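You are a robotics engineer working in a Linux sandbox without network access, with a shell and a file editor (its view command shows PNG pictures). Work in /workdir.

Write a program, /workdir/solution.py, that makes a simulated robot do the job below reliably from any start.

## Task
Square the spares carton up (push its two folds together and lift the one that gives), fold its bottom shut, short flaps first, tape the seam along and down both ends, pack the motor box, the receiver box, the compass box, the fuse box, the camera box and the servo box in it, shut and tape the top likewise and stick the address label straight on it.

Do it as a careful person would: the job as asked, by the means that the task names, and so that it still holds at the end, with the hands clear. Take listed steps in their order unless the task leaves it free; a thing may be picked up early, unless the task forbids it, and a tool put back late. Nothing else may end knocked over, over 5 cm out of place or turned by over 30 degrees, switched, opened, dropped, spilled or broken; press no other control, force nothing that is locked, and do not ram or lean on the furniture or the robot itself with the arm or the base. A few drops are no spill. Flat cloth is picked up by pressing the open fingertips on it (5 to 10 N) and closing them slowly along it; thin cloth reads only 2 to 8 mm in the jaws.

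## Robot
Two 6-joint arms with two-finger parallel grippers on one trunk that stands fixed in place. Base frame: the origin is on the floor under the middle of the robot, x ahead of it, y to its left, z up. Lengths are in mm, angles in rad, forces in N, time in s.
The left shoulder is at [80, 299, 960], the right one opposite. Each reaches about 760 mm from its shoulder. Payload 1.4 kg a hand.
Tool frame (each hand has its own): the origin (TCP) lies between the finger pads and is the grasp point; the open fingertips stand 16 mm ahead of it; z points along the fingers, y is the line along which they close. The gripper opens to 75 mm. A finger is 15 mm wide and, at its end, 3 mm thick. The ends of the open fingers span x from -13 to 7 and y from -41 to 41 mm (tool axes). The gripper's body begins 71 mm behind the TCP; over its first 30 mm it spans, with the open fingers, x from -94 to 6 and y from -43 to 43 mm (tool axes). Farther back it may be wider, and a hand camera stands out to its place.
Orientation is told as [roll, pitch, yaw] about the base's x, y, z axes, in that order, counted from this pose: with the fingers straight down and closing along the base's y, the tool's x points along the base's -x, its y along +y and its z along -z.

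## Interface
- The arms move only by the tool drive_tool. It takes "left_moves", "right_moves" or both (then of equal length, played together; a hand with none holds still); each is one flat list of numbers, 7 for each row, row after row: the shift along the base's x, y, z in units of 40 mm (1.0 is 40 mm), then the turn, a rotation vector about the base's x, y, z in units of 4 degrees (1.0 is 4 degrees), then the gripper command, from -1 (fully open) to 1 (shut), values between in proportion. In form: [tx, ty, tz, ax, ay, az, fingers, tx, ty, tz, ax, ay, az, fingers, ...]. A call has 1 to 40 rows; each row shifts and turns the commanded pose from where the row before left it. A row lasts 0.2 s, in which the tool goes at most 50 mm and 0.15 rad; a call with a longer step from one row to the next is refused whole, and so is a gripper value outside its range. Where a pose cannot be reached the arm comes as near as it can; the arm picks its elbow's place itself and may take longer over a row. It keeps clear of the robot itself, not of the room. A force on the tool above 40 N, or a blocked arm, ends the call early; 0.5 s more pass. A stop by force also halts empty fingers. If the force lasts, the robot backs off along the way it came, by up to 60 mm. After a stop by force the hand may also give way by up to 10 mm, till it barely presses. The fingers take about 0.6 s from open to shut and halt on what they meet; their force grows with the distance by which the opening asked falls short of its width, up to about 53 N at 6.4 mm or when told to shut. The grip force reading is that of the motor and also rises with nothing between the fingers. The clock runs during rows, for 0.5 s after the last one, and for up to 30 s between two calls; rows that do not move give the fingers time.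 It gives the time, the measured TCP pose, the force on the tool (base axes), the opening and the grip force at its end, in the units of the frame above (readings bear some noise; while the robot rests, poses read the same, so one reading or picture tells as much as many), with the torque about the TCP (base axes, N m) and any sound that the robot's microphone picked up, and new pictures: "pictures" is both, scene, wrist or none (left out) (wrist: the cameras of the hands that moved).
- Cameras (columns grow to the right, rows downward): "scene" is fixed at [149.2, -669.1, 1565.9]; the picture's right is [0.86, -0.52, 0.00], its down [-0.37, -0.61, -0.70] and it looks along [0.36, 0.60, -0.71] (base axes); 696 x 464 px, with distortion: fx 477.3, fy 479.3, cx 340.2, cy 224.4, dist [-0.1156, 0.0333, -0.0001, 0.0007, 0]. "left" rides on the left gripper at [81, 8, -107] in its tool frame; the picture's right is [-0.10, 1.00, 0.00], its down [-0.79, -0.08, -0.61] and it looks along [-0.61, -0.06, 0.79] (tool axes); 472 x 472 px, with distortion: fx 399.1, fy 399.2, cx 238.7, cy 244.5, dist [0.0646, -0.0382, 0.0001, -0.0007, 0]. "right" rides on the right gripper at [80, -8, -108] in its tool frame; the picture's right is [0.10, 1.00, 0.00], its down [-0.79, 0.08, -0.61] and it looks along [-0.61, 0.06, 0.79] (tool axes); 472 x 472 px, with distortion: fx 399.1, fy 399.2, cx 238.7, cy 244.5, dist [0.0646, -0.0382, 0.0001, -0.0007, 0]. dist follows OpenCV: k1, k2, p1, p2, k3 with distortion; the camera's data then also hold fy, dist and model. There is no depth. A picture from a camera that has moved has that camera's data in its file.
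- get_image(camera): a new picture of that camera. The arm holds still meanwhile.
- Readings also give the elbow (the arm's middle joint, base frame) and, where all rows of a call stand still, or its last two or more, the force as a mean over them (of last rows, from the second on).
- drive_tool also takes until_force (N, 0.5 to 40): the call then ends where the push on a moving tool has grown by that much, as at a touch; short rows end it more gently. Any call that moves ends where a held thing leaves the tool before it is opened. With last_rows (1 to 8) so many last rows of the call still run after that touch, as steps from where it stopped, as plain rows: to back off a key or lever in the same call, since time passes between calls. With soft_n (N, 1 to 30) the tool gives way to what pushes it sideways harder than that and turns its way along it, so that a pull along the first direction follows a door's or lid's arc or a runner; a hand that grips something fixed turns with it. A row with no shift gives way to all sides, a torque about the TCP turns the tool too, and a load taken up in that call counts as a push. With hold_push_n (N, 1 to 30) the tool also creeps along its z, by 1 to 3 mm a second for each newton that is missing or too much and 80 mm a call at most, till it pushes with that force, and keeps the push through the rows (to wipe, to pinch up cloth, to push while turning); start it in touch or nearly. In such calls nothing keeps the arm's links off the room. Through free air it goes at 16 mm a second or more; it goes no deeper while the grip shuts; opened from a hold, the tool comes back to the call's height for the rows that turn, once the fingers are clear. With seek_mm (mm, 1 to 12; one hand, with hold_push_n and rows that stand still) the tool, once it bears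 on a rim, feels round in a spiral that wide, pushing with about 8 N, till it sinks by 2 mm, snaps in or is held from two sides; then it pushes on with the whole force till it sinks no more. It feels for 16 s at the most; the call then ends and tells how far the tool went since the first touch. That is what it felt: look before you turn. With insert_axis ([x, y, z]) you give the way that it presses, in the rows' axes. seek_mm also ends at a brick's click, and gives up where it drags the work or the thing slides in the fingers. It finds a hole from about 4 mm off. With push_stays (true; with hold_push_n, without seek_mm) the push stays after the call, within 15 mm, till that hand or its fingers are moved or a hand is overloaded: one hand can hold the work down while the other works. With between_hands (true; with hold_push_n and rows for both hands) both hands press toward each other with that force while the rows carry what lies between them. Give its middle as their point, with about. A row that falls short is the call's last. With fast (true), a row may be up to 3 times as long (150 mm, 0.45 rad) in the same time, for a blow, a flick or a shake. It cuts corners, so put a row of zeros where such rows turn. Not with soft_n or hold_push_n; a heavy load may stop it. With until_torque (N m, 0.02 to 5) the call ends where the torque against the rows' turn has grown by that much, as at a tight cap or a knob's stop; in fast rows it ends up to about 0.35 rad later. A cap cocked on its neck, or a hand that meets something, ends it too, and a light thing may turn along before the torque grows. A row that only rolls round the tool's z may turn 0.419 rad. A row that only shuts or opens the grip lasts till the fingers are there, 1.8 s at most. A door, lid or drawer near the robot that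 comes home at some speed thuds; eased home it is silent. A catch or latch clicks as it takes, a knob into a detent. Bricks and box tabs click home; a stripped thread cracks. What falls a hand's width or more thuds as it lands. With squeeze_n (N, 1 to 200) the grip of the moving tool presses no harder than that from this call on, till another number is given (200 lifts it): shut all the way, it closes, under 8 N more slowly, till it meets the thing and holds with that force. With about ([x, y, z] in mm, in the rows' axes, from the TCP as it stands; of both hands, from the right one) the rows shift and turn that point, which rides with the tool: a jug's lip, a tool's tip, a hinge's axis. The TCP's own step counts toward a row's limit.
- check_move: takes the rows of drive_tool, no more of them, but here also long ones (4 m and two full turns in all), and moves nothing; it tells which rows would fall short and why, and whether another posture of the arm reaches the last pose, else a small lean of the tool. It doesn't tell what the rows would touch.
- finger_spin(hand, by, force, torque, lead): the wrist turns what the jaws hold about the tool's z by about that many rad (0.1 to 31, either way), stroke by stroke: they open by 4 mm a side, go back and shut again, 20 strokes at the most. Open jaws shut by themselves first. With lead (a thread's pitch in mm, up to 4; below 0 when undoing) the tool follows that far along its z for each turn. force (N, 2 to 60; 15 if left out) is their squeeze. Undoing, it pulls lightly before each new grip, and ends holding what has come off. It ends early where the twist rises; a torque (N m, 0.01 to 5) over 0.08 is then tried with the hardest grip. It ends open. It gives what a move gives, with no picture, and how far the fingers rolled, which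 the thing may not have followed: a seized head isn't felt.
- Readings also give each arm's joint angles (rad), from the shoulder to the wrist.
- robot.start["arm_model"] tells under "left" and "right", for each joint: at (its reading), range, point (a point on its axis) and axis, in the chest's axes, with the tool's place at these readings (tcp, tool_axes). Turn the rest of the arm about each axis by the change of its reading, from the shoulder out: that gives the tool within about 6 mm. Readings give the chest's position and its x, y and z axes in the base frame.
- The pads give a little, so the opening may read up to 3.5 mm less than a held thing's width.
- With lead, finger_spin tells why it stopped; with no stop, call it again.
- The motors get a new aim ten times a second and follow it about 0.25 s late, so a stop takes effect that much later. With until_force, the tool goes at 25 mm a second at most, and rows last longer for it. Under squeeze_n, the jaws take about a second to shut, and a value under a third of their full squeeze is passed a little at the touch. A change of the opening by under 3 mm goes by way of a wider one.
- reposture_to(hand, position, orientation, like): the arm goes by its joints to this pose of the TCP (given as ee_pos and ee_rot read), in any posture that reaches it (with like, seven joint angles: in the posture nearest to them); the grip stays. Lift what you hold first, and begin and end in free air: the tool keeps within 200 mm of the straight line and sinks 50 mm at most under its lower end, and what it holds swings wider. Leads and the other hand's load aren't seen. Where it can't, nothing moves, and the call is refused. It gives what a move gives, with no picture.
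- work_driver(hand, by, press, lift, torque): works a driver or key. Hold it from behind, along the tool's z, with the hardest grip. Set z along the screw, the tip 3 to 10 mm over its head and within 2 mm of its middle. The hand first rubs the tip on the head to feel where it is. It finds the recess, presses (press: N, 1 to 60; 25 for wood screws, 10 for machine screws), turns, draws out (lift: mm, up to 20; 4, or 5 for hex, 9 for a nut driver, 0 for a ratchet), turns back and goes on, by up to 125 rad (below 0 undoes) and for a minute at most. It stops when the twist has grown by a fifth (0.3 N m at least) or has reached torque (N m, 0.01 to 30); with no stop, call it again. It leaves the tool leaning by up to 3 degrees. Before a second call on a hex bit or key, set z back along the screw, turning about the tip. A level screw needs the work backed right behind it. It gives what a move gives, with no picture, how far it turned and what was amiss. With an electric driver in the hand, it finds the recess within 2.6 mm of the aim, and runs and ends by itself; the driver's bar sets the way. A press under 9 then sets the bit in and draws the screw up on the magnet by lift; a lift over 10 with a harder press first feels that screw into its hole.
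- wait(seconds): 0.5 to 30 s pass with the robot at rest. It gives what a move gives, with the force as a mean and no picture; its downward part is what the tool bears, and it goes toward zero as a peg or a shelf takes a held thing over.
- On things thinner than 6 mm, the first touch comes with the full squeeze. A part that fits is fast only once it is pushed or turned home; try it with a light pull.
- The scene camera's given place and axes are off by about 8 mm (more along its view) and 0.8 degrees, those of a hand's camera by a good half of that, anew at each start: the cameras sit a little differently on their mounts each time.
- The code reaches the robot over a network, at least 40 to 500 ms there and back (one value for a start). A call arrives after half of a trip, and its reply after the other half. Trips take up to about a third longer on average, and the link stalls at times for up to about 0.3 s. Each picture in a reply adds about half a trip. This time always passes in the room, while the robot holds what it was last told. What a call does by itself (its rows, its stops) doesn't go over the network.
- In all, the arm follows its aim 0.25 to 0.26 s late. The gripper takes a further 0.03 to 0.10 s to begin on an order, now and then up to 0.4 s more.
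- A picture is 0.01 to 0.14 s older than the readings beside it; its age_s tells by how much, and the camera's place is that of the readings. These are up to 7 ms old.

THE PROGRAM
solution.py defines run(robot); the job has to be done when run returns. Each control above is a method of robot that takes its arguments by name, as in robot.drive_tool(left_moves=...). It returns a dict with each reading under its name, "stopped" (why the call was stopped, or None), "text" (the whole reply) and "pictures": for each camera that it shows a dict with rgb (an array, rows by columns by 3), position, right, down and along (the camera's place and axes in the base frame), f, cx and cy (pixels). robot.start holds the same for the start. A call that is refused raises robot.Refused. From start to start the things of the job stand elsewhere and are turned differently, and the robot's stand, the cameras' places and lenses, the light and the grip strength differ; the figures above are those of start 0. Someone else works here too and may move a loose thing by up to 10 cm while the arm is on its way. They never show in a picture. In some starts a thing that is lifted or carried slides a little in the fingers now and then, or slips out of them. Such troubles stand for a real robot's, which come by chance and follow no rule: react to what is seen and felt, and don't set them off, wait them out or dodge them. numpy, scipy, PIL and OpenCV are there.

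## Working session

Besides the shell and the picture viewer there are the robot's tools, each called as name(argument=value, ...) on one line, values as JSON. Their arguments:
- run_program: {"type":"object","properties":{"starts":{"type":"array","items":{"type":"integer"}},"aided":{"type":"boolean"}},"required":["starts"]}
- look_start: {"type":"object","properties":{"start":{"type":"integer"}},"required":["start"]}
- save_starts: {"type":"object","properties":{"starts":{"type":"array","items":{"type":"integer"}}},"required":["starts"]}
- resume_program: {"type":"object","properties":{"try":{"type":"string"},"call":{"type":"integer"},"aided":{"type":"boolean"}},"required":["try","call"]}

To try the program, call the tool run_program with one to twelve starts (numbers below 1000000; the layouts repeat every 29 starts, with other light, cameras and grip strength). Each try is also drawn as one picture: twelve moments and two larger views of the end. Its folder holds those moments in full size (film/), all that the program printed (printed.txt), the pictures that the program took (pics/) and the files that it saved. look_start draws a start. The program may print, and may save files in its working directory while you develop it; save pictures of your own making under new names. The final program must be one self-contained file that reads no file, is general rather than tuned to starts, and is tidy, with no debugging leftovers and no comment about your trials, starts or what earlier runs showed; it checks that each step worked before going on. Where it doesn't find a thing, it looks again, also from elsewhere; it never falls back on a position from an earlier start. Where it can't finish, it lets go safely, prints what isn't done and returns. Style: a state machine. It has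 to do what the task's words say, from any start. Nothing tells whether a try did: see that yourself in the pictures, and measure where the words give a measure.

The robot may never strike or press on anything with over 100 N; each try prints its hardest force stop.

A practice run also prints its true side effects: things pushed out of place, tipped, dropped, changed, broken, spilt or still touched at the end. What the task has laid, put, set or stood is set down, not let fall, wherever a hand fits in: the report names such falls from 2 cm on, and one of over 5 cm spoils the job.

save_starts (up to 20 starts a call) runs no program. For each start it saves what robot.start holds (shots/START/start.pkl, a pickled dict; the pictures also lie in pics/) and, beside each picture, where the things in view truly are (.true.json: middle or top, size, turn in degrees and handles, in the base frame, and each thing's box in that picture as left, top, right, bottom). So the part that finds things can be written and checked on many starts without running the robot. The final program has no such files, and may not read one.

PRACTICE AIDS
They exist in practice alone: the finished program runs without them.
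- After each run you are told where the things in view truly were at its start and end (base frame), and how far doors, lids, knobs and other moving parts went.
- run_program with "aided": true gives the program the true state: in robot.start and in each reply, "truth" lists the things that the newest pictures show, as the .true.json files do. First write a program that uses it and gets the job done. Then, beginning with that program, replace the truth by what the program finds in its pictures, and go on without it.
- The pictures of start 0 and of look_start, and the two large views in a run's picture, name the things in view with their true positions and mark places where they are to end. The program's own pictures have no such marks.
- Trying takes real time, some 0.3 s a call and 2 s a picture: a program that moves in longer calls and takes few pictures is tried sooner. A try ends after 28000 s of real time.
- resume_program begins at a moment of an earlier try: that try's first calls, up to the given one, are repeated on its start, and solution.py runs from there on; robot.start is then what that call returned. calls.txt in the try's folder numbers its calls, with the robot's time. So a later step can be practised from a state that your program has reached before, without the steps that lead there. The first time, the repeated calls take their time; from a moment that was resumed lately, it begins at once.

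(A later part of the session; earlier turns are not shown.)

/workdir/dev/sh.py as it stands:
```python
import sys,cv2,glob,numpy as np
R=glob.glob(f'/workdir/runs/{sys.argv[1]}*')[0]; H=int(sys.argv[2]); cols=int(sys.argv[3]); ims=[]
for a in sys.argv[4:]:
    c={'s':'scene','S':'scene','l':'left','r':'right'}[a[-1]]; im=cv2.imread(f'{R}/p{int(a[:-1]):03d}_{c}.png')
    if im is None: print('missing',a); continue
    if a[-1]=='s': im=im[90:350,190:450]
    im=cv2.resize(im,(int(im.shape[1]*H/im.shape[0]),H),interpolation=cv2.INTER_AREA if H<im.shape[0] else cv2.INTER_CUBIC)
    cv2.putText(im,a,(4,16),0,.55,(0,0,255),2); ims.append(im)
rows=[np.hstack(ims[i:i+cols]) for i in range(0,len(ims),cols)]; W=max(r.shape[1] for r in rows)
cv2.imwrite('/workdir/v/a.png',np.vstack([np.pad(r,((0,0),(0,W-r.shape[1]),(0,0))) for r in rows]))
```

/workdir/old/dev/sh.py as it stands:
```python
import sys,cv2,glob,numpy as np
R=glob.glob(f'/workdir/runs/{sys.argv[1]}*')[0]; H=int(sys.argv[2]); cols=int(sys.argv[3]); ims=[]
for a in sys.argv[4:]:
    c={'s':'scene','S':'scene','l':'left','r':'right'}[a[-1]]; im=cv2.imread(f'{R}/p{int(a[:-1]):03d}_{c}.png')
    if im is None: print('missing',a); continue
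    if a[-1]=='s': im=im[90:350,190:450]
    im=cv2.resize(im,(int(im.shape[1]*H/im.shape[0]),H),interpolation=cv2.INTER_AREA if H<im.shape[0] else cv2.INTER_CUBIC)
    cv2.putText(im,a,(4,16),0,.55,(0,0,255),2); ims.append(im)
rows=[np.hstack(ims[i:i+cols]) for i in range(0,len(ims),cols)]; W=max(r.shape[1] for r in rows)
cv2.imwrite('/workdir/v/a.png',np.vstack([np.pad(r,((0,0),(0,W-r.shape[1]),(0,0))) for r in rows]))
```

run_program(starts=[202,203,204,205,206,207,208,209,210,211], aided=true)

```text
start 202: the program ran to its end; ended at 1235 s after 619 calls; force stops 0; side effects: none; picture: runs/079_start202/film.png
truly, at the start (base frame, mm): spares carton middle [490.0, 97.0, 742.0], turned -110.0 degrees; motor box middle [292.0, 347.0, 759.0], turned -95.0 degrees; spares carton inside top [448.0, 112.0, 823.0], turned -110.0 degrees; receiver box middle [436.0, 531.0, 752.0], turned 148.0 degrees; compass box middle [435.0, 443.0, 754.0], turned 150.0 degrees; fuse box middle [549.0, 409.0, 753.0], turned 44.0 degrees; camera box middle [472.0, 296.0, 758.0], turned 178.0 degrees; servo box middle [349.0, 520.0, 754.0], turned 92.0 degrees; address label middle [518.0, -475.0, 815.0], turned -53.0 degrees; spares carton back bottom flap middle [349.0, -21.0, 751.0], turned to 0.0 degrees (shut 90.0, open 0.0); spares carton back wall middle [435.0, -53.0, 751.0], turned to 178.0 degrees (shut 90.0, open 0.0); spares carton front bottom flap middle [404.0, 129.0, 742.0], turned to 0.0 degrees (shut 90.0, open 0.0); spares carton left bottom flap middle [418.0, 155.0, 748.0], turned to 0.0 degrees (shut 90.0, open 0.0); spares carton back top flap middle [520.0, -85.0, 751.0], turned to 0.0 degrees (shut 90.0, open 0.0); spares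 carton left wall middle [500.0, 125.0, 748.0], turned to 2.0 degrees (shut 90.0, open 0.0); spares carton front top flap middle [575.0, 65.0, 742.0], turned to 0.0 degrees (shut 90.0, open 0.0)
truly, at the end (base frame, mm): spares carton middle [542.0, 22.0, 792.0], turned -95.0 degrees; address label middle [429.0, 16.0, 845.0], turned -6.0 degrees; red tape gun middle [453.0, -270.0, 769.0], turned 10.0 degrees; label feeder middle [539.0, -459.0, 777.0], turned -53.0 degrees; spares carton left wall middle [470.0, 139.0, 792.0], turned to 88.2 degrees (shut 90.0, open 0.0); spares carton left top flap middle [467.0, 98.0, 836.0], turned to 95.0 degrees (shut 90.0, open 0.0); spares carton right wall middle [450.0, -84.0, 792.0], turned to 88.2 degrees (shut 90.0, open 0.0); spares carton back top flap middle [419.0, 29.0, 843.0], turned to 90.3 degrees (shut 90.0, open 0.0); spares carton back wall middle [378.0, 32.0, 792.0], turned to 91.8 degrees (shut 90.0, open 0.0); spares carton right top flap middle [452.0, -44.0, 835.0], turned to 95.5 degrees (shut 90.0, open 0.0)
truly, parts that move: spares carton back bottom flap turns from 90 (shut) to 0 (open) degrees: 0 at the start, -0.6 to 90.5 on the way, 90 at the end; spares carton back wall turns from 90 (shut) to 0 (open) degrees: 178 at the start, 45 to 178 on the way, 91.8 at the end; spares carton front bottom flap turns from 90 (shut) to 0 (open) degrees: 0 at the start, 0 to 90.5 on the way, 90 at the end; spares carton left bottom flap turns from 90 (shut) to 0 (open) degrees: 0 at the start, 0 to 172 on the way, 89.8 at the end; spares carton back top flap turns from 90 (shut) to 0 (open) degrees: 0 at the start, 0 to 90.5 on the way, 90.3 at the end; spares carton left wall turns from 90 (shut)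 to 0 (open) degrees: 2 at the start, 2 to 135 on the way, 88.2 at the end; spares carton front top flap turns from 90 (shut) to 0 (open) degrees: 0 at the start, -0.8 to 90.5 on the way, 90.4 at the end; spares carton left top flap turns from 90 (shut) to 0 (open) degrees: 0 at the start, -114.3 to 172 on the way, 95 at the end

start 203: the program ran to its end; ended at 1337 s after 659 calls; force stops 0; side effects: none; picture: runs/079_start203/film.png
truly, at the start (base frame, mm): spares carton middle [465.0, 122.0, 742.0], turned -81.0 degrees; motor box middle [559.0, 411.0, 759.0], turned -7.0 degrees; spares carton inside top [421.0, 115.0, 823.0], turned -81.0 degrees; receiver box middle [473.0, 306.0, 752.0], turned -152.0 degrees; compass box middle [708.0, 99.0, 754.0], turned 151.0 degrees; fuse box middle [570.0, 327.0, 753.0], turned 9.0 degrees; camera box middle [689.0, 471.0, 758.0], turned 60.0 degrees; servo box middle [639.0, 235.0, 754.0], turned -5.0 degrees; address label middle [529.0, -457.0, 815.0], turned -121.0 degrees; spares carton back bottom flap middle [401.0, -51.0, 751.0], turned to 0.0 degrees (shut 90.0, open 0.0); spares carton front bottom flap middle [375.0, 107.0, 742.0], turned to 0.0 degrees (shut 90.0, open 0.0); spares carton left bottom flap middle [374.0, 137.0, 748.0], turned to 0.0 degrees (shut 90.0, open 0.0); spares carton back wall middle [491.0, -36.0, 751.0], turned to 178.0 degrees (shut 90.0, open 0.0); spares carton left wall middle [460.0, 151.0, 748.0], turned to 2.0 degrees (shut 90.0, open 0.0); spares carton back top flap middle [582.0, -21.0, 751.0], turned to 0.0 degrees (shut 90.0, open 0.0); spares carton left top flap middle [547.0, 166.0, 748.0], turned to 0.0 degrees (shut 90.0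, open 0.0)
truly, at the end (base frame, mm): spares carton middle [528.0, 48.0, 792.0], turned -82.0 degrees; address label middle [418.0, 16.0, 845.0], turned 8.0 degrees; label feeder middle [551.0, -471.0, 777.0], turned -121.0 degrees; spares carton left wall middle [432.0, 146.0, 792.0], turned to 88.2 degrees (shut 90.0, open 0.0); spares carton left top flap middle [439.0, 106.0, 836.0], turned to 95.0 degrees (shut 90.0, open 0.0); red tape gun middle [550.0, -271.0, 769.0], turned 10.0 degrees; spares carton right wall middle [463.0, -76.0, 792.0], turned to 88.2 degrees (shut 90.0, open 0.0); spares carton back top flap middle [407.0, 27.0, 843.0], turned to 90.3 degrees (shut 90.0, open 0.0); spares carton right top flap middle [456.0, -36.0, 835.0], turned to 95.4 degrees (shut 90.0, open 0.0); spares carton back wall middle [367.0, 21.0, 792.0], turned to 91.8 degrees (shut 90.0, open 0.0); spares carton front top flap middle [488.0, 43.0, 843.0], turned to 90.4 degrees (shut 90.0, open 0.0)
truly, parts that move: spares carton back bottom flap turns from 90 (shut) to 0 (open) degrees: 0 at the start, 0 to 90.5 on the way, 90 at the end; spares carton front bottom flap turns from 90 (shut) to 0 (open) degrees: 0 at the start, 0 to 90.5 on the way, 90 at the end; spares carton left bottom flap turns from 90 (shut) to 0 (open) degrees: 0 at the start, 0 to 172 on the way, 89.8 at the end; spares carton back wall turns from 90 (shut) to 0 (open) degrees: 178 at the start, 45 to 178 on the way, 91.8 at the end; spares carton left wall turns from 90 (shut) to 0 (open) degrees: 2 at the start, 2 to 135 on the way, 88.2 at the end; spares carton back top flap turns from 90 (shut) to 0 (open) degrees: 0 at the start, 0 to 90.5 on the way, 90.3 at the end; spares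 carton left top flap turns from 90 (shut) to 0 (open) degrees: 0 at the start, -111.1 to 172 on the way, 95 at the end; spares carton front top flap turns from 90 (shut) to 0 (open) degrees: 0 at the start, 0 to 90.5 on the way, 90.4 at the end
pack: no room to grip the camera

start 204: the program ran to its end; ended at 1320 s after 648 calls; force stops 0; side effects: none; picture: runs/079_start204/film.png
truly, at the start (base frame, mm): spares carton middle [505.0, 117.0, 742.0], turned -102.0 degrees; motor box middle [462.0, 337.0, 759.0], turned -79.0 degrees; spares carton inside top [461.0, 127.0, 823.0], turned -102.0 degrees; receiver box middle [564.0, 432.0, 752.0], turned 179.0 degrees; compass box middle [555.0, 529.0, 754.0], turned 123.0 degrees; fuse box middle [488.0, 444.0, 753.0], turned -124.0 degrees; camera box middle [383.0, 482.0, 758.0], turned 82.0 degrees; servo box middle [625.0, 289.0, 754.0], turned -67.0 degrees; address label middle [600.0, -447.0, 815.0], turned -113.0 degrees; spares carton back bottom flap middle [381.0, -20.0, 751.0], turned to 0.0 degrees (shut 90.0, open 0.0); spares carton right bottom flap middle [379.0, -50.0, 745.0], turned to -0.0 degrees (shut 90.0, open 0.0); spares carton front bottom flap middle [416.0, 137.0, 742.0], turned to 0.0 degrees (shut 90.0, open 0.0); spares carton left bottom flap middle [426.0, 165.0, 748.0], turned to 0.0 degrees (shut 90.0, open 0.0); spares carton back wall middle [470.0, -39.0, 751.0], turned to 178.0 degrees (shut 90.0, open 0.0); spares carton left wall middle [511.0, 146.0, 748.0], turned to 2.0 degrees (shut 90.0, open 0.0); spares carton back top flap middle [560.0, -59.0, 751.0], turned to 0.0 degrees (shut 90.0, open 0.0)
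truly, at the end (base frame, mm): spares carton middle [534.0, 36.0, 792.0], turned -95.0 degrees; address label middle [423.0, 33.0, 845.0], turned -6.0 degrees; red tape gun middle [500.0, -272.0, 769.0], turned 10.0 degrees; spares carton left wall middle [463.0, 153.0, 792.0], turned to 88.3 degrees (shut 90.0, open 0.0); spares carton left top flap middle [460.0, 112.0, 836.0], turned to 94.8 degrees (shut 90.0, open 0.0); spares carton back top flap middle [411.0, 43.0, 843.0], turned to 90.3 degrees (shut 90.0, open 0.0); label feeder middle [624.0, -458.0, 777.0], turned -113.0 degrees; spares carton back wall middle [371.0, 47.0, 792.0], turned to 91.7 degrees (shut 90.0, open 0.0); spares carton right wall middle [442.0, -70.0, 792.0], turned to 88.3 degrees (shut 90.0, open 0.0); spares carton right top flap middle [445.0, -30.0, 835.0], turned to 96.0 degrees (shut 90.0, open 0.0)
truly, parts that move: spares carton back bottom flap turns from 90 (shut) to 0 (open) degrees: 0 at the start, -1.5 to 90.5 on the way, 90 at the end; spares carton right bottom flap turns from 90 (shut) to 0 (open) degrees: -0 at the start, -0 to 172 on the way, 89.8 at the end; spares carton front bottom flap turns from 90 (shut) to 0 (open) degrees: 0 at the start, -1.5 to 90.5 on the way, 90 at the end; spares carton left bottom flap turns from 90 (shut) to 0 (open) degrees: 0 at the start, 0 to 172 on the way, 89.8 at the end; spares carton back wall turns from 90 (shut) to 0 (open) degrees: 178 at the start, 45 to 178 on the way, 91.7 at the end; spares carton left wall turns from 90 (shut) to 0 (open) degrees: 2 at the start, 2 to 135 on the way, 88.3 at the end; spares carton back top flap turns from 90 (shut) to 0 (open) degrees: 0 at the start, 0 to 90.5 on the way, 90.3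 at the end; spares carton left top flap turns from 90 (shut) to 0 (open) degrees: 0 at the start, -111.9 to 172 on the way, 94.8 at the end
pack: a move ended early: stopped in row 1 (left hand): the held thing left the tool; the commanded pose is now the measured one

start 205: the program ran to its end; ended at 1415 s after 726 calls; force stops 0; side effects: none; picture: runs/079_start205/film.png
truly, at the start (base frame, mm): spares carton middle [505.0, 74.0, 742.0], turned -84.0 degrees; motor box middle [395.0, 270.0, 759.0], turned 100.0 degrees; spares carton inside top [461.0, 70.0, 823.0], turned -84.0 degrees; receiver box middle [543.0, 374.0, 752.0], turned -1.0 degrees; compass box middle [474.0, 282.0, 754.0], turned 163.0 degrees; fuse box middle [568.0, 254.0, 753.0], turned 117.0 degrees; camera box middle [663.0, 248.0, 758.0], turned -13.0 degrees; servo box middle [673.0, 369.0, 754.0], turned 74.0 degrees; address label middle [626.0, -447.0, 815.0], turned -93.0 degrees; spares carton back bottom flap middle [431.0, -94.0, 751.0], turned to 0.0 degrees (shut 90.0, open 0.0); spares carton front bottom flap middle [414.0, 65.0, 742.0], turned to 0.0 degrees (shut 90.0, open 0.0); spares carton right bottom flap middle [438.0, -124.0, 745.0], turned to -0.0 degrees (shut 90.0, open 0.0); spares carton left bottom flap middle [415.0, 95.0, 748.0], turned to 0.0 degrees (shut 90.0, open 0.0); spares carton back wall middle [522.0, -85.0, 751.0], turned to 178.0 degrees (shut 90.0, open 0.0); spares carton left wall middle [502.0, 104.0, 748.0], turned to 2.0 degrees (shut 90.0, open 0.0); red tape gun middle [502.0, -271.0, 769.0], turned 10.0 degrees
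truly, at the end (base frame, mm): spares carton middle [529.0, 25.0, 792.0], turned -96.0 degrees; address label middle [417.0, 21.0, 845.0], turned -6.0 degrees; red tape gun middle [500.0, -272.0, 769.0], turned 10.0 degrees; spares carton left wall middle [459.0, 142.0, 792.0], turned to 87.8 degrees (shut 90.0, open 0.0); spares carton left top flap middle [456.0, 102.0, 836.0], turned to 94.8 degrees (shut 90.0, open 0.0); spares carton right wall middle [435.0, -80.0, 792.0], turned to 87.8 degrees (shut 90.0, open 0.0); spares carton back top flap middle [406.0, 32.0, 843.0], turned to 90.2 degrees (shut 90.0, open 0.0); spares carton right top flap middle [438.0, -40.0, 836.0], turned to 94.9 degrees (shut 90.0, open 0.0); spares carton back wall middle [366.0, 37.0, 792.0], turned to 92.2 degrees (shut 90.0, open 0.0); label feeder middle [651.0, -449.0, 777.0], turned -93.0 degrees
truly, parts that move: spares carton back bottom flap turns from 90 (shut) to 0 (open) degrees: 0 at the start, -0.7 to 90.4 on the way, 90 at the end; spares carton front bottom flap turns from 90 (shut) to 0 (open) degrees: 0 at the start, 0 to 90.5 on the way, 90 at the end; spares carton right bottom flap turns from 90 (shut) to 0 (open) degrees: -0 at the start, -0.2 to 172 on the way, 89.7 at the end; spares carton left bottom flap turns from 90 (shut) to 0 (open) degrees: 0 at the start, 0 to 172 on the way, 89.7 at the end; spares carton back wall turns from 90 (shut) to 0 (open) degrees: 178 at the start, 45 to 178 on the way, 92.2 at the end; spares carton left wall turns from 90 (shut) to 0 (open) degrees: 2 at the start, 2 to 135 on the way, 87.8 at the end; spares carton left top flap turns from 90 (shut) to 0 (open) degrees: 0 at the start, -113.9 to 172 on the way,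 94.8 at the end; spares carton front top flap turns from 90 (shut) to 0 (open) degrees: 0 at the start, -1.3 to 90.4 on the way, 90.3 at the end
pack: the compass box does not go down

start 206: the program ran to its end; ended at 1427 s after 638 calls; force stops 0; side effects: none; picture: runs/079_start206/film.png
truly, at the start (base frame, mm): spares carton middle [400.0, 88.0, 742.0], turned -118.0 degrees; motor box middle [319.0, 294.0, 759.0], turned 159.0 degrees; spares carton inside top [360.0, 109.0, 823.0], turned -118.0 degrees; receiver box middle [482.0, 379.0, 752.0], turned -132.0 degrees; compass box middle [305.0, 372.0, 754.0], turned 175.0 degrees; fuse box middle [567.0, 317.0, 753.0], turned 10.0 degrees; camera box middle [324.0, 502.0, 758.0], turned -67.0 degrees; servo box middle [565.0, 213.0, 754.0], turned 94.0 degrees; address label middle [446.0, -441.0, 815.0], turned -119.0 degrees; spares carton back bottom flap middle [244.0, -11.0, 751.0], turned to 0.0 degrees (shut 90.0, open 0.0); spares carton right bottom flap middle [234.0, -39.0, 745.0], turned to -0.0 degrees (shut 90.0, open 0.0); spares carton back wall middle [325.0, -53.0, 751.0], turned to 178.0 degrees (shut 90.0, open 0.0); spares carton right wall middle [311.0, -80.0, 745.0], turned to 2.0 degrees (shut 90.0, open 0.0); spares carton front bottom flap middle [319.0, 131.0, 742.0], turned to 0.0 degrees (shut 90.0, open 0.0); spares carton left bottom flap middle [336.0, 156.0, 748.0], turned to 0.0 degrees (shut 90.0, open 0.0); spares carton back top flap middle [406.0, -96.0, 751.0], turned to 0.0 degrees (shut 90.0, open 0.0)
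truly, at the end (base frame, mm): spares carton middle [524.0, 55.0, 792.0], turned -72.0 degrees; address label middle [422.0, 3.0, 845.0], turned 20.0 degrees; label feeder middle [468.0, -454.0, 777.0], turned -120.0 degrees; red tape gun middle [396.0, -272.0, 769.0], turned 10.0 degrees; spares carton left wall middle [412.0, 133.0, 792.0], turned to 87.7 degrees (shut 90.0, open 0.0); spares carton left top flap middle [426.0, 95.0, 835.0], turned to 95.2 degrees (shut 90.0, open 0.0); spares carton back top flap middle [409.0, 11.0, 843.0], turned to 90.2 degrees (shut 90.0, open 0.0); spares carton right wall middle [482.0, -79.0, 792.0], turned to 87.7 degrees (shut 90.0, open 0.0); spares carton front top flap middle [485.0, 43.0, 843.0], turned to 90.3 degrees (shut 90.0, open 0.0); spares carton right top flap middle [468.0, -41.0, 835.0], turned to 96.1 degrees (shut 90.0, open 0.0)
truly, parts that move: spares carton back bottom flap turns from 90 (shut) to 0 (open) degrees: 0 at the start, 0 to 90.4 on the way, 90 at the end; spares carton right bottom flap turns from 90 (shut) to 0 (open) degrees: -0 at the start, -0 to 172 on the way, 89.7 at the end; spares carton back wall turns from 90 (shut) to 0 (open) degrees: 178 at the start, 45 to 178 on the way, 92.3 at the end; spares carton right wall turns from 90 (shut) to 0 (open) degrees: 2 at the start, 2 to 135 on the way, 87.7 at the end; spares carton front bottom flap turns from 90 (shut) to 0 (open) degrees: 0 at the start, -0.5 to 90.4 on the way, 90 at the end; spares carton left bottom flap turns from 90 (shut) to 0 (open) degrees: 0 at the start, 0 to 172 on the way, 89.7 at the end; spares carton back top flap turns from 90 (shut) to 0 (open) degrees: 0 at the start, -1.5 to 90.5 on the way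, 90.2 at the end; spares carton left wall turns from 90 (shut) to 0 (open) degrees: 2 at the start, 2 to 135 on the way, 87.7 at the end
pack: the fuse is not squarely in the jaws

start 207: the program ran to its end; ended at 1416 s after 668 calls; force stops 0; side effects: none; picture: runs/079_start207/film.png
truly, at the start (base frame, mm): motor box middle [405.0, 237.0, 759.0], turned -95.0 degrees; spares carton inside top [538.0, 45.0, 823.0], turned -178.0 degrees; receiver box middle [427.0, 394.0, 752.0], turned -6.0 degrees; compass box middle [481.0, 303.0, 754.0], turned 159.0 degrees; fuse box middle [614.0, 260.0, 753.0], turned -144.0 degrees; camera box middle [655.0, 437.0, 758.0], turned 178.0 degrees; servo box middle [513.0, 436.0, 754.0], turned 140.0 degrees; address label middle [676.0, -459.0, 815.0], turned -89.0 degrees; spares carton right wall middle [350.0, -7.0, 745.0], turned to 2.0 degrees (shut 90.0, open 0.0); spares carton right top flap middle [354.0, -95.0, 745.0], turned to -0.0 degrees (shut 90.0, open 0.0); spares carton back wall middle [381.0, -6.0, 751.0], turned to 178.0 degrees (shut 90.0, open 0.0); spares carton back top flap middle [384.0, -97.0, 751.0], turned to 0.0 degrees (shut 90.0, open 0.0); spares carton right bottom flap middle [347.0, 80.0, 745.0], turned to -0.0 degrees (shut 90.0, open 0.0); spares carton back bottom flap middle [377.0, 85.0, 751.0], turned to 0.0 degrees (shut 90.0, open 0.0); spares carton front top flap middle [544.0, -91.0, 742.0], turned to 0.0 degrees (shut 90.0, open 0.0); spares carton front bottom flap middle [536.0, 92.0, 742.0], turned to 0.0 degrees (shut 90.0, open 0.0)
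truly, at the end (base frame, mm): spares carton middle [521.0, 34.0, 792.0], turned -97.0 degrees; address label middle [410.0, 31.0, 845.0], turned -7.0 degrees; red tape gun middle [502.0, -274.0, 769.0], turned 9.0 degrees; spares carton left wall middle [452.0, 151.0, 792.0], turned to 87.7 degrees (shut 90.0, open 0.0); spares carton left top flap middle [449.0, 111.0, 836.0], turned to 95.0 degrees (shut 90.0, open 0.0); spares carton right wall middle [427.0, -71.0, 792.0], turned to 87.7 degrees (shut 90.0, open 0.0); spares carton back top flap middle [398.0, 41.0, 843.0], turned to 90.2 degrees (shut 90.0, open 0.0); spares carton back wall middle [358.0, 46.0, 792.0], turned to 92.3 degrees (shut 90.0, open 0.0); spares carton right top flap middle [430.0, -31.0, 836.0], turned to 94.6 degrees (shut 90.0, open 0.0)
truly, parts that move: spares carton right wall turns from 90 (shut) to 0 (open) degrees: 2 at the start, 2 to 135 on the way, 87.7 at the end; spares carton right top flap turns from 90 (shut) to 0 (open) degrees: -0 at the start, -121.5 to 171.9 on the way, 94.6 at the end; spares carton back wall turns from 90 (shut) to 0 (open) degrees: 178 at the start, 45 to 178 on the way, 92.3 at the end; spares carton back top flap turns from 90 (shut) to 0 (open) degrees: 0 at the start, 0 to 90.4 on the way, 90.2 at the end; spares carton right bottom flap turns from 90 (shut) to 0 (open) degrees: -0 at the start, -1.2 to 172 on the way, 89.7 at the end; spares carton back bottom flap turns from 90 (shut) to 0 (open) degrees: 0 at the start, -1.4 to 90.5 on the way, 90 at the end; spares carton front top flap turns from 90 (shut) to 0 (open) degrees: 0 at the start, 0 to 90.4 on the way, 90.3 at the end; spares carton front bottom flap turns from 90 (shut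) to 0 (open) degrees: 0 at the start, -1.4 to 90.5 on the way, 90 at the end

start 208: the program ran to its end; ended at 1130 s after 644 calls; force stops 0; side effects: none; picture: runs/079_start208/film.png
truly, at the start (base frame, mm): spares carton middle [508.0, 184.0, 742.0], turned -69.0 degrees; motor box middle [440.0, 418.0, 759.0], turned 20.0 degrees; spares carton inside top [466.0, 168.0, 823.0], turned -69.0 degrees; receiver box middle [357.0, 441.0, 752.0], turned 153.0 degrees; compass box middle [430.0, 595.0, 754.0], turned 177.0 degrees; fuse box middle [687.0, 296.0, 753.0], turned -27.0 degrees; camera box middle [558.0, 428.0, 758.0], turned 86.0 degrees; servo box middle [658.0, 418.0, 754.0], turned 55.0 degrees; address label middle [649.0, -412.0, 815.0], turned -73.0 degrees; spares carton left bottom flap middle [415.0, 181.0, 748.0], turned to 0.0 degrees (shut 90.0, open 0.0); spares carton back bottom flap middle [479.0, 2.0, 751.0], turned to 0.0 degrees (shut 90.0, open 0.0); spares carton front bottom flap middle [422.0, 151.0, 742.0], turned to 0.0 degrees (shut 90.0, open 0.0); spares carton right bottom flap middle [494.0, -25.0, 745.0], turned to -0.0 degrees (shut 90.0, open 0.0); spares carton left wall middle [497.0, 212.0, 748.0], turned to 2.0 degrees (shut 90.0, open 0.0); spares carton back wall middle [565.0, 35.0, 751.0], turned to 178.0 degrees (shut 90.0, open 0.0); red tape gun middle [502.0, -221.0, 769.0], turned 10.0 degrees
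truly, at the end (base frame, mm): spares carton middle [524.0, 28.0, 792.0], turned -93.0 degrees; address label middle [414.0, 16.0, 845.0], turned -2.0 degrees; spares carton left wall middle [447.0, 141.0, 792.0], turned to 87.6 degrees (shut 90.0, open 0.0); spares carton left top flap middle [447.0, 100.0, 836.0], turned to 94.2 degrees (shut 90.0, open 0.0); red tape gun middle [497.0, -219.0, 769.0], turned 10.0 degrees; spares carton right wall middle [436.0, -83.0, 792.0], turned to 87.6 degrees (shut 90.0, open 0.0); spares carton back top flap middle [401.0, 28.0, 843.0], turned to 90.2 degrees (shut 90.0, open 0.0); spares carton right top flap middle [437.0, -42.0, 836.0], turned to 93.9 degrees (shut 90.0, open 0.0); spares carton back wall middle [360.0, 30.0, 792.0], turned to 92.4 degrees (shut 90.0, open 0.0)
truly, parts that move: spares carton left bottom flap turns from 90 (shut) to 0 (open) degrees: 0 at the start, 0 to 172 on the way, 89.8 at the end; spares carton back bottom flap turns from 90 (shut) to 0 (open) degrees: 0 at the start, -0.6 to 90.4 on the way, 90 at the end; spares carton front bottom flap turns from 90 (shut) to 0 (open) degrees: 0 at the start, 0 to 90.4 on the way, 90 at the end; spares carton right bottom flap turns from 90 (shut) to 0 (open) degrees: -0 at the start, -0.2 to 172 on the way, 89.7 at the end; spares carton left wall turns from 90 (shut) to 0 (open) degrees: 2 at the start, 2 to 135 on the way, 87.6 at the end; spares carton back wall turns from 90 (shut) to 0 (open) degrees: 178 at the start, 45 to 178 on the way, 92.4 at the end; spares carton left top flap turns from 90 (shut) to 0 (open) degrees: 0 at the start, -114.9 to 172 on the way, 94.2 at the end; spares carton front top flap turns from 90 (shut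) to 0 (open) degrees: 0 at the start, 0 to 90.4 on the way, 90.3 at the end
pack: the fuse is not squarely in the jaws

start 209: the program ran to its end; ended at 1058 s after 612 calls; force stops 0; side effects: none; picture: runs/079_start209/film.png
truly, at the start (base frame, mm): spares carton middle [367.0, 86.0, 742.0], turned -86.0 degrees; motor box middle [259.0, 331.0, 759.0], turned -134.0 degrees; spares carton inside top [323.0, 83.0, 823.0], turned -86.0 degrees; receiver box middle [352.0, 472.0, 752.0], turned 131.0 degrees; compass box middle [486.0, 279.0, 754.0], turned 154.0 degrees; fuse box middle [442.0, 368.0, 753.0], turned -84.0 degrees; camera box middle [434.0, 460.0, 758.0], turned 172.0 degrees; servo box middle [603.0, 336.0, 754.0], turned -21.0 degrees; address label middle [503.0, -464.0, 815.0], turned -78.0 degrees; spares carton front bottom flap middle [276.0, 81.0, 742.0], turned to 0.0 degrees (shut 90.0, open 0.0); spares carton back bottom flap middle [286.0, -79.0, 751.0], turned to 0.0 degrees (shut 90.0, open 0.0); spares carton left bottom flap middle [278.0, 111.0, 748.0], turned to 0.0 degrees (shut 90.0, open 0.0); spares carton back wall middle [377.0, -73.0, 751.0], turned to 178.0 degrees (shut 90.0, open 0.0); spares carton left wall middle [365.0, 116.0, 748.0], turned to 2.0 degrees (shut 90.0, open 0.0); spares carton front top flap middle [458.0, 92.0, 742.0], turned to 0.0 degrees (shut 90.0, open 0.0); spares carton left top flap middle [453.0, 122.0, 748.0], turned to 0.0 degrees (shut 90.0, open 0.0)
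truly, at the end (base frame, mm): spares carton middle [534.0, 22.0, 792.0], turned -98.0 degrees; address label middle [421.0, 20.0, 845.0], turned -9.0 degrees; red tape gun middle [402.0, -270.0, 769.0], turned 10.0 degrees; label feeder middle [529.0, -459.0, 777.0], turned -78.0 degrees; spares carton left wall middle [469.0, 141.0, 792.0], turned to 87.7 degrees (shut 90.0, open 0.0); spares carton left top flap middle [465.0, 101.0, 836.0], turned to 94.5 degrees (shut 90.0, open 0.0); spares carton right wall middle [437.0, -80.0, 792.0], turned to 87.7 degrees (shut 90.0, open 0.0); spares carton back top flap middle [412.0, 34.0, 843.0], turned to 90.2 degrees (shut 90.0, open 0.0); spares carton right top flap middle [441.0, -40.0, 835.0], turned to 95.3 degrees (shut 90.0, open 0.0); spares carton back wall middle [372.0, 40.0, 792.0], turned to 92.3 degrees (shut 90.0, open 0.0)
truly, parts that move: spares carton front bottom flap turns from 90 (shut) to 0 (open) degrees: 0 at the start, 0 to 90.4 on the way, 90 at the end; spares carton back bottom flap turns from 90 (shut) to 0 (open) degrees: 0 at the start, 0 to 90.4 on the way, 90 at the end; spares carton left bottom flap turns from 90 (shut) to 0 (open) degrees: 0 at the start, 0 to 172 on the way, 89.8 at the end; spares carton back wall turns from 90 (shut) to 0 (open) degrees: 178 at the start, 45 to 178 on the way, 92.3 at the end; spares carton left wall turns from 90 (shut) to 0 (open) degrees: 2 at the start, 2 to 135 on the way, 87.7 at the end; spares carton front top flap turns from 90 (shut) to 0 (open) degrees: 0 at the start, -1.4 to 90.4 on the way, 90.3 at the end; spares carton left top flap turns from 90 (shut) to 0 (open) degrees: 0 at the start, -114.7 to 172 on the way, 94.5 at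 the end; spares carton back top flap turns from 90 (shut) to 0 (open) degrees: 0 at the start, -1.5 to 90.4 on the way, 90.2 at the end

start 210: the program ran to its end; ended at 1239 s after 701 calls; force stops 0; side effects: none; picture: runs/079_start210/film.png
truly, at the start (base frame, mm): spares carton middle [299.0, 133.0, 742.0], turned -73.0 degrees; motor box middle [476.0, 552.0, 759.0], turned -139.0 degrees; spares carton inside top [257.0, 121.0, 823.0], turned -73.0 degrees; receiver box middle [349.0, 452.0, 752.0], turned 129.0 degrees; compass box middle [554.0, 183.0, 754.0], turned 64.0 degrees; fuse box middle [513.0, 315.0, 753.0], turned -93.0 degrees; camera box middle [559.0, -8.0, 758.0], turned -17.0 degrees; servo box middle [374.0, 373.0, 754.0], turned -8.0 degrees; spares carton back bottom flap middle [258.0, -46.0, 751.0], turned to 0.0 degrees (shut 90.0, open 0.0); spares carton back wall middle [345.0, -20.0, 751.0], turned to 178.0 degrees (shut 90.0, open 0.0); spares carton front bottom flap middle [212.0, 107.0, 742.0], turned to 0.0 degrees (shut 90.0, open 0.0); spares carton back top flap middle [433.0, 6.0, 751.0], turned to 0.0 degrees (shut 90.0, open 0.0); spares carton left bottom flap middle [207.0, 137.0, 748.0], turned to 0.0 degrees (shut 90.0, open 0.0); spares carton left wall middle [291.0, 162.0, 748.0], turned to 2.0 degrees (shut 90.0, open 0.0); spares carton front top flap middle [387.0, 160.0, 742.0], turned to 0.0 degrees (shut 90.0, open 0.0); spares carton left top flap middle [375.0, 187.0, 748.0], turned to 0.0 degrees (shut 90.0, open 0.0)
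truly, at the end (base frame, mm): spares carton middle [532.0, 39.0, 792.0], turned -88.0 degrees; address label middle [420.0, 19.0, 845.0], turned 2.0 degrees; label feeder middle [499.0, -403.0, 777.0], turned -61.0 degrees; red tape gun middle [404.0, -222.0, 769.0], turned 10.0 degrees; spares carton left wall middle [446.0, 147.0, 792.0], turned to 89.0 degrees (shut 90.0, open 0.0); spares carton left top flap middle [448.0, 107.0, 832.0], turned to 99.5 degrees (shut 90.0, open 0.0); spares carton right wall middle [453.0, -77.0, 792.0], turned to 89.0 degrees (shut 90.0, open 0.0); spares carton back top flap middle [409.0, 33.0, 843.0], turned to 90.3 degrees (shut 90.0, open 0.0); spares carton right top flap middle [452.0, -36.0, 838.0], turned to 92.3 degrees (shut 90.0, open 0.0); spares carton back wall middle [368.0, 31.0, 792.0], turned to 91.0 degrees (shut 90.0, open 0.0)
truly, parts that move: spares carton back bottom flap turns from 90 (shut) to 0 (open) degrees: 0 at the start, 0 to 90.5 on the way, 90 at the end; spares carton back wall turns from 90 (shut) to 0 (open) degrees: 178 at the start, 45 to 178 on the way, 91 at the end; spares carton front bottom flap turns from 90 (shut) to 0 (open) degrees: 0 at the start, 0 to 90.5 on the way, 89.9 at the end; spares carton back top flap turns from 90 (shut) to 0 (open) degrees: 0 at the start, -1.5 to 90.6 on the way, 90.3 at the end; spares carton left bottom flap turns from 90 (shut) to 0 (open) degrees: 0 at the start, 0 to 172 on the way, 89.7 at the end; spares carton left wall turns from 90 (shut) to 0 (open) degrees: 2 at the start, 2 to 135 on the way, 89 at the end; spares carton front top flap turns from 90 (shut) to 0 (open) degrees: 0 at the start, -1.3 to 90.7 on the way, 90.5 at the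 end; spares carton left top flap turns from 90 (shut) to 0 (open) degrees: 0 at the start, -112.7 to 172 on the way, 99.5 at the end
fold_short_flaps: a short flap does not go down
fold_long_flaps: a move ended early: stopped in row 9 (right hand): the held thing left the tool; the commanded pose is now the measured one

start 211: the program ran to its end; ended at 1287 s after 705 calls; force stops 0; side effects: none; picture: runs/079_start211/film.png
truly, at the start (base frame, mm): spares carton middle [446.0, 35.0, 742.0], turned 21.0 degrees; motor box middle [554.0, 264.0, 759.0], turned -103.0 degrees; spares carton inside top [461.0, -7.0, 823.0], turned 21.0 degrees; receiver box middle [359.0, 256.0, 752.0], turned 112.0 degrees; compass box middle [328.0, 410.0, 754.0], turned 9.0 degrees; fuse box middle [455.0, 419.0, 753.0], turned 67.0 degrees; camera box middle [672.0, 425.0, 758.0], turned 3.0 degrees; servo box middle [456.0, 287.0, 754.0], turned -145.0 degrees; address label middle [557.0, -489.0, 815.0], turned -60.0 degrees; spares carton left wall middle [417.0, 24.0, 748.0], turned to 2.0 degrees (shut 90.0, open 0.0); spares carton left top flap middle [387.0, 106.0, 748.0], turned to 0.0 degrees (shut 90.0, open 0.0); spares carton left bottom flap middle [448.0, -58.0, 748.0], turned to 0.0 degrees (shut 90.0, open 0.0); spares carton front top flap middle [413.0, 120.0, 742.0], turned to 0.0 degrees (shut 90.0, open 0.0); spares carton front bottom flap middle [478.0, -51.0, 742.0], turned to 0.0 degrees (shut 90.0, open 0.0); spares carton back wall middle [595.0, 91.0, 751.0], turned to 178.0 degrees (shut 90.0, open 0.0); red tape gun middle [502.0, -271.0, 769.0], turned 10.0 degrees
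truly, at the end (base frame, mm): spares carton middle [524.0, 26.0, 792.0], turned -92.0 degrees; address label middle [412.0, 14.0, 845.0], turned -2.0 degrees; red tape gun middle [503.0, -274.0, 769.0], turned 10.0 degrees; spares carton left wall middle [446.0, 138.0, 792.0], turned to 88.1 degrees (shut 90.0, open 0.0); label feeder middle [579.0, -476.0, 777.0], turned -60.0 degrees; spares carton left top flap middle [446.0, 97.0, 836.0], turned to 94.2 degrees (shut 90.0, open 0.0); spares carton right wall middle [439.0, -86.0, 792.0], turned to 88.1 degrees (shut 90.0, open 0.0); spares carton right top flap middle [439.0, -45.0, 835.0], turned to 95.4 degrees (shut 90.0, open 0.0); spares carton back top flap middle [401.0, 25.0, 843.0], turned to 90.3 degrees (shut 90.0, open 0.0); spares carton back wall middle [360.0, 26.0, 792.0], turned to 91.9 degrees (shut 90.0, open 0.0)
truly, parts that move: spares carton left wall turns from 90 (shut) to 0 (open) degrees: 2 at the start, 2 to 135 on the way, 88.1 at the end; spares carton left top flap turns from 90 (shut) to 0 (open) degrees: 0 at the start, -111.9 to 172 on the way, 94.2 at the end; spares carton left bottom flap turns from 90 (shut) to 0 (open) degrees: 0 at the start, 0 to 172 on the way, 89.8 at the end; spares carton front top flap turns from 90 (shut) to 0 (open) degrees: 0 at the start, 0 to 90.4 on the way, 90.3 at the end; spares carton front bottom flap turns from 90 (shut) to 0 (open) degrees: 0 at the start, -1.4 to 90.5 on the way, 90 at the end; spares carton back wall turns from 90 (shut) to 0 (open) degrees: 178 at the start, 45 to 178 on the way, 91.9 at the end; spares carton back top flap turns from 90 (shut) to 0 (open) degrees: 0 at the start, -0.2 to 90.5 on the way, 90.3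 at the end; spares carton right top flap turns from 90 (shut) to 0 (open) degrees: -0 at the start, -116 to 172 on the way, 95.4 at the end
clear_boxes: a move ended early: stopped in row 9 (left hand): the held thing left the tool; the commanded pose is now the measured one
pack: no room to grip the servo
```

```bash
cd /workdir && for s in 203 205 206 208; do echo "#### $s"; grep -n -B9 -A3 "TROUBLE" runs/079_start$s/log.txt | cut -c1-170; done
```

```text
#### 203
190-  #392 L[395 47 754] e[0 1 1] F[-2 1 1] w37 th=88 
191-  #393 L[396 46 746] e[1 0 2] F[2 -1 3] w37 th=88 
192-  #394 L[395 47 745] e[0 1 2] F[1 0 2] w37 th=88 
193-  #395 L[395 47 745] e[0 1 2] F[0 0 0] w46 th=88 
194-  #396 L[390 59 930] e[1 2 0] F[-2 0 0] w46 lt=-57 rt=-63 th=88 
195- showing receiver 0.57
196-== pack #398 t=813
197- see[401] NONE camera[656 376 758] y59 sup0.33/45
198- see[403, 404] camera[645 369 768] y-45 d[-11 -7 10]-14 sup0.83/36
199:!! TROUBLE no room to grip the camera
200-  #408 L[632 397 856] e[-1 0 -1] F[4 0 0] w75 R[279 -289 960] e[0 0 0] F[-1 0 0] w75 lt=-57 rt=-63 th=88 
201-  #409 R[283 -290 973] e[4 -1 3] F[0 -1 -1] w75 lt=-57 rt=-63 th=88 
202-  #410 R[281 -290 973] e[2 -1 3] F[0 0 1] w75 lt=-57 rt=-63 th=88 
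#### 205
145-  #345 L[404 523 736] e[-5 -5 -4] F[-1 0 0] w49 lt=-59 rt=-61 th=88 
146-  #346 L[407 526 804] e[2 -4 0] F[0 0 -1] w49 lt=-59 rt=-61 th=88 
147- hold#348 compass [1 0 -3] [0 1 0] d[0 1 0] sup1.00/44
148- see[350, 351, 352] carton[434 39 794] D121 sh87 fl[86 90 90 90 0 -61 1 -56] d[0 -2 1]-0 true sh88 fl[90 91 . . 1 -61 0 -59] sup0.95/270
149- hold#354 compass [0 0 0] [0 0 0] d[2 -10 25] sup0.75/56
150-  #355 L[469 27 790] e[-5 1 0] F[0 0 0] w49 th=88 
151-  #356 L[472 25 787] e[-2 -1 -3] F[-1 1 1] w49 th=88 
152-  #357 L[475 26 787] e[1 0 -4] F[-1 1 0] w49 rt=-61 th=88 
153-  #358 L[478 31 777] e[4 3 24] F[-2 0 10] w49 th=88 
154:!! TROUBLE the compass box does not go down
155-  #362 L[482 35 800] e[9 0 10] F[-2 1 0] w49 R[280 -287 961] e[0 1 0] F[-1 -1 0] w75 rt=-61 th=88 
156-  #363 R[280 -287 973] e[0 1 3] F[0 0 -1] w75 rt=-61 th=88 
157-  #364 R[280 -287 973] e[0 1 3] F[0 1 0] w75 rt=-61 th=88 
#### 206
161-  #343 L[452 81 743] e[2 1 2] F[-1 0 1] w56 lt=-59 rt=-61 th=88 
162-  #344 L[443 95 932] e[3 2 2] F[0 0 1] w56 lt=-59 rt=-61 th=88 
163- showing servo 0.64
164-== pack #346 t=802
165- see[349] fuse[566 322 753] y-170 d[2 1 0]-0 sup1.00/51
166-  #350 L[566 324 756] e[0 2 16] F[0 1 5] w75 lt=-59 rt=-61 th=88 
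167-  #351 L[575 318 757] e[9 -4 17] F[-1 0 4] w0 lt=-59 rt=-61 th=88 
168-  #352 L[575 322 756] e[9 0 16] F[-1 0 5] w14 lt=-59 rt=-61 th=88 
169-  #353 L[567 320 806] e[4 -1 1] F[-2 1 0] w14 lt=-59 rt=-61 th=88 
170:!! TROUBLE the fuse is not squarely in the jaws
171-  #357 L[562 318 821] e[4 0 4] F[-3 0 0] w14 R[279 -289 959] e[0 0 0] F[0 -1 0] w75 lt=-59 rt=-61 th=88 
172-  #358 R[281 -291 972] e[2 -1 2] F[0 0 0] w75 lt=-59 rt=-61 th=88 
173-  #359 R[280 -289 971] e[1 0 2] F[0 0 -1] w75 lt=-59 rt=-61 th=88 
#### 208
170-  #346 L[450 79 746] e[4 -1 1] F[0 0 1] w56 th=88 
171-  #347 L[441 92 932] e[4 0 2] F[-3 1 -2] w56 lt=-58 rt=-61 th=88 
172- showing servo 0.43
173-== pack #349 t=634
174- see[352] fuse[523 529 753] y-85 d[1 4 0]+0 sup1.00/50
175-  #353 L[521 528 739] e[-3 -1 -1] F[0 0 0] w75 lt=-58 rt=-61 th=88 
176-  #354 L[521 529 737] e[-2 1 -3] F[1 1 0] w0 lt=-58 rt=-61 th=88 
177-  #355 L[521 529 737] e[-2 1 -3] F[0 0 0] w14 lt=-58 rt=-61 th=88 
178-  #356 L[525 525 806] e[1 0 1] F[-3 -1 -1] w14 lt=-58 rt=-61 th=88 
179:!! TROUBLE the fuse is not squarely in the jaws
180-  #360 L[528 517 820] e[3 0 3] F[-5 -2 0] w14 R[277 -291 960] e[-1 -1 0] F[1 0 1] w75 lt=-58 rt=-61 th=88 
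181-  #361 R[278 -291 971] e[1 -1 1] F[0 0 -1] w75 lt=-58 rt=-61 th=88 
182-  #362 L[532 515 834] e[3 -2 3] F[-5 -2 0] w22 lt=-58 rt=-61 th=88 
```

```bash
cd /workdir && for s in 210; do echo "#### $s"; grep -n -B12 -A1 "TROUBLE" runs/079_start$s/log.txt | cut -c1-200; done; echo; grep -n -B5 "no room" runs/079_start211/log.txt | cut -c1-170
```

```text
#### 210
223- showing motor 0.80
224-== pack #426 t=736
225-== fold_short_flaps #427 t=737
226- see[429, 431, 432] carton[436 43 794] D122 sh88 fl[89 90 90 90 1 -60 1 -58] d[0 1 2]+0 true sh88 fl[. . . 90 1 -62 1 -58] sup0.92/283
227-  #437 L[330 209 872] e[-1 0 -2] F[0 0 -1] w0 R[542 -125 869] e[0 0 -2] F[-1 0 0] w0 lt=-58 rt=-62 th=88 
228-  #438 L[331 209 873] e[0 0 0] F[0 0 -2] w0 R[541 -124 869] e[-1 0 -2] F[0 1 -1] w0 lt=-58 rt=-62 th=88 
229-  #439 L[408 96 808] e[4 2 5] F[-1 0 2] w0 R[474 -12 806] e[5 -4 3] F[-3 0 2] w0 lt=126 rt=124 th=88 
230-  #440 L[386 129 786] e[6 -3 8] F[1 -2 1] w0 lt=172 rt=124 th=88 
231-  #441 L[399 105 798] e[-5 11 -5] F[2 -1 2] w0 lt=144 rt=124 th=88 
232-  #442 R[494 -25 795] e[2 20 18] F[-3 5 5] w0 lt=145 rt=141 th=88 
233-  #443 R[472 -17 797] e[3 -10 -6] F[-4 0 1] w0 lt=145 rt=131 th=88 
234-  #444 L[392 118 903] e[2 2 3] F[1 -2 0] w0 R[483 -29 901] e[1 1 2] F[1 0 0] w0 lt=94 rt=83 th=88 
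235:!! TROUBLE a short flap does not go down
236-  #448 L[392 125 901] e[1 2 3] F[1 0 0] w0 R[490 -35 902] e[3 -1 5] F[-3 0 0] w0 lt=94 rt=83 th=88 
--
244- see[459, 461, 462] carton[446 37 794] D123 sh87 fl[89 90 90 90 0 92 1 92] d[0 0 2]-0 true sh88 fl[. . . . 1 83 1 94] sup0.95/285
245-  #467 L[402 102 839] e[-1 -1 -1] F[0 -1 0] w0 R[489 -25 843] e[1 2 2] F[-1 0 1] w0 lt=95 th=88 
246-  #468 L[403 102 839] e[-1 0 -1] F[0 -1 0] w0 R[488 -26 841] e[0 2 1] F[1 -1 1] w0 lt=95 th=88 
247-  #469 L[414 93 801] e[1 5 -2] F[-1 -1 1] w0 R[475 -16 794] e[-3 -4 -8] F[-2 0 0] w0 lt=131 rt=133 th=88 
248-  #470 L[392 126 781] e[4 1 4] F[1 -2 1] w0 lt=172 rt=134 th=88 
249-  #471 L[409 96 797] e[-4 9 -6] F[1 -1 1] w0 lt=138 rt=134 th=88 
250-  #472 R[498 -35 783] e[-5 16 6] F[-2 5 6] w0 lt=143 rt=142 th=88 
251-  #473 R[476 -22 789] e[-2 -9 -14] F[2 2 1] w0 lt=143 rt=128 th=88 
252-  #474 L[402 113 901] e[4 3 1] F[2 1 0] w0 R[489 -37 891] e[-4 -2 -9] F[1 0 0] w0 lt=100 rt=85 th=88 
253-== fold_long_flaps #475 t=820
254- see[477, 479, 480] carton[458 22 793] D123 sh89 fl[84 90 90 90 1 92 -2 92] d[0 0 1]+1 true sh88 fl[. 90 . 90 1 85 -2 100] sup0.96/274
255-  #483 R[487 -104 916] e[-44 -14 118] F[1 0 0] w0 lt=100 rt=85 th=88 !! stopped in row 9 (right hand): the held thing left the tool; the commanded pose is now the measured one
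256:!! TROUBLE a move ended early: stopped in row 9 (right hand): the held thing left the tool; the commanded pose is now the measured one
257-  #487 L[384 136 798] e[0 0 0] F[-1 0 0] w64 R[491 -100 922] e[0 0 0] F[0 0 0] w0 lt=100 rt=85 th=88 

154-  #352 L[478 22 933] e[2 -3 3] F[2 -2 1] w58 lt=-57 rt=-59 th=88 
155- showing compass 0.41
156-== pack #354 t=669
157- see[357] NONE servo[395 437 764] y-127 sup0.09/67
158- see[359, 360] servo[396 437 764] y53 d[1 1 0]-0 sup1.00/51
159:!! TROUBLE no room to grip the servo
```

```bash
cd /workdir && sed -n 257,285p runs/079_start210/log.txt | cut -c1-190; sed -n 478,486p runs/079_start210/calls.txt | cut -c1-200; grep -n "hold#\|showing" runs/079_start210/log.txt | tail -22 | cut -c1-120; python3 dev/sh.py 079_start210 330 4 425l 429l 431r 477l 479r 484s 485l 486r
```

```text
  #487 L[384 136 798] e[0 0 0] F[-1 0 0] w64 R[491 -100 922] e[0 0 0] F[0 0 0] w0 lt=100 rt=85 th=88 
  #488 R[487 -114 948] e[-1 1 3] F[-1 0 0] w8 lt=100 rt=85 th=88 
  #489 R[488 -114 947] e[0 0 2] F[0 0 0] w8 lt=100 rt=85 th=88 
  #490 R[490 -114 947] e[2 1 2] F[0 0 0] w8 lt=100 rt=85 th=88 
  #491 L[386 137 879] e[2 1 2] F[0 0 0] w72 lt=100 rt=85 th=88 
  #492 L[385 136 880] e[2 0 2] F[0 0 0] w72 lt=100 rt=85 th=88 
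  #493 L[384 136 879] e[0 0 1] F[0 0 0] w72 lt=100 rt=85 th=88 
== fold_long_flaps #496 t=852
 see[498, 500, 501] NONE carton[548 3 792] D88 sh88 fl[nan nan nan 90 1 85 1 100] sup0.16/267
 see[498, 500, 501, 503, 505, 506] carton[548 3 793] D88 sh88 fl[84 90 90 90 -1 92 2 92] d[0 0 1]+0 true sh88 fl[. . 90 90 1 85 1 100] sup0.98/459
  #510 L[549 142 792] e[-4 1 -7] F[2 1 0] w65 lt=100 rt=85 th=88 
  #511 L[552 140 798] e[-1 0 -1] F[0 0 1] w65 lt=100 rt=85 th=88 
  #512 L[550 117 803] e[-3 -2 5] F[3 7 -2] w65 R[540 -106 800] e[-4 3 2] F[-2 -7 0] w0 lt=100 rt=85 th=88 
  #513 L[475 104 812] e[0 3 -1] F[0 5 -1] w65 R[529 -114 805] e[-9 5 -8] F[0 -4 -2] w0 lt=100 rt=85 th=88 
  #514 L[374 63 810] e[1 3 3] F[-2 4 -2] w65 R[518 -109 808] e[-5 4 1] F[2 -3 0] w0 lt=100 rt=85 th=88 
  #515 L[365 58 807] e[1 3 4] F[-3 3 0] w65 R[516 -108 805] e[-5 5 2] F[2 -4 0] w0 lt=100 rt=85 th=88 
  #516 L[348 75 806] e[-1 3 3] F[0 0 0] w65 R[537 -128 805] e[2 1 2] F[-4 0 1] w0 lt=100 rt=85 th=88 
 see[518, 520, 521] carton[440 -24 794] D131 sh88 fl[85 90 90 90 1 92 1 92] d[-1 0 2]-0 true sh88 fl[90 90 90 . 1 85 1 100] sup0.93/287
== break_crease #522 t=898
  #527 L[501 58 903] e[0 1 -1] F[-1 0 -1] w0 lt=100 rt=85 th=88 
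  #528 L[500 56 903] e[0 0 -1] F[-2 0 0] w0 lt=100 rt=85 th=88 
  #529 L[452 10 892] e[-14 -16 -7] F[-2 1 0] w0 R[364 -78 835] e[3 5 -2] F[1 1 -1] w0 ft=52 lt=100 rt=86 th=88 
  #530 L[463 22 904] e[-2 -4 4] F[-2 0 -1] w0 R[361 -82 837] e[0 1 0] F[0 0 -1] w0 ft=48 lt=100 rt=85 th=88 
== fold_long_flaps #531 t=924
 see[533, 535, 536] carton[441 -14 794] D139 sh88 fl[85 90 90 90 47 92 0 92] d[1 0 2]+0 true sh88 fl[90 . 90 . 48 85 1 100] sup0.98/214
  #540 L[338 75 800] e[1 0 1] F[-1 0 0] w65 R[544 -100 803] e[1 1 4] F[0 0 0] w0 ft=48 lt=100 rt=85 th=88 
  #541 R[541 -101 796] e[-2 0 -3] F[5 -1 -1] w0 ft=48 lt=100 rt=85 th=88 
  #542 L[359 61 805] e[6 -1 6] F[-8 8 0] w65 R[528 -87 798] e[1 0 -1] F[3 -6 0] w0 ft=48 lt=99 rt=85 th=88 
  #543 L[361 61 808] e[4 2 -3] F[-4 4 -4] w65 R[523 -96 808] e[-2 2 -2] F[5 -5 -1] w0 ft=47 lt=99 rt=85 th=88 
478 826.1 s drive_tool
479 826.2 s get_image
480 826.4 s get_image
481 832.3 s drive_tool
482 833.9 s drive_tool
483 836.2 s drive_tool
484 836.3 s get_image
485 836.6 s get_image
486 836.8 s get_image
133: hold#300 compass [0 0 1] [0 0 0] d[0 0 1] sup1.00/42
140: showing compass 0.78
146: hold#316 servo [2 0 -2] [0 0 0] d[0 1 0] sup1.00/56
148: hold#322 servo [0 0 0] [0 0 0] d[1 1 0] sup1.00/57
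157: showing servo 0.58
163: hold#340 fuse [-3 0 -2] [0 0 0] d[-1 1 1] sup1.00/35
165: hold#346 fuse [0 0 -1] [0 0 0] d[1 -1 1] sup1.00/36
173: showing fuse 0.69
179: hold#363 receiver [2 0 -3] [0 0 0] d[-1 1 1] sup1.00/48
181: hold#369 receiver [0 0 2] [0 -3 0] d[0 -1 0] sup1.00/46
190: showing receiver 0.56
196: hold#387 camera [0 -1 -6] [0 0 0] d[-1 2 2] sup1.00/52
198: hold#393 camera [0 1 -1] [0 0 0] d[1 0 1] sup1.00/52
207: showing camera 0.65
213: hold#411 motor [2 0 -6] [0 -1 0] d[-1 3 3] sup1.00/45
215: hold#417 motor [-1 0 -1] [0 -1 0] d[0 0 1] sup1.00/46
223: showing motor 0.80
309: hold#588 gun [-1 2 0] [-1 0 0] d[-1 -3 -2] sup0.83/124
311: hold#593 gun [-4 0 0] [0 2 0] d[0 2 3] sup0.87/180
331: hold#615 gun [1 0 0] [0 0 0] d[1 -3 1] sup0.86/127
347: hold#655 gun [-4 -1 -6] [0 0 0] d[3 0 4] sup1.00/66
348: hold#658 gun [2 0 3] [0 -1 0] d[2 0 1] sup0.99/87
```

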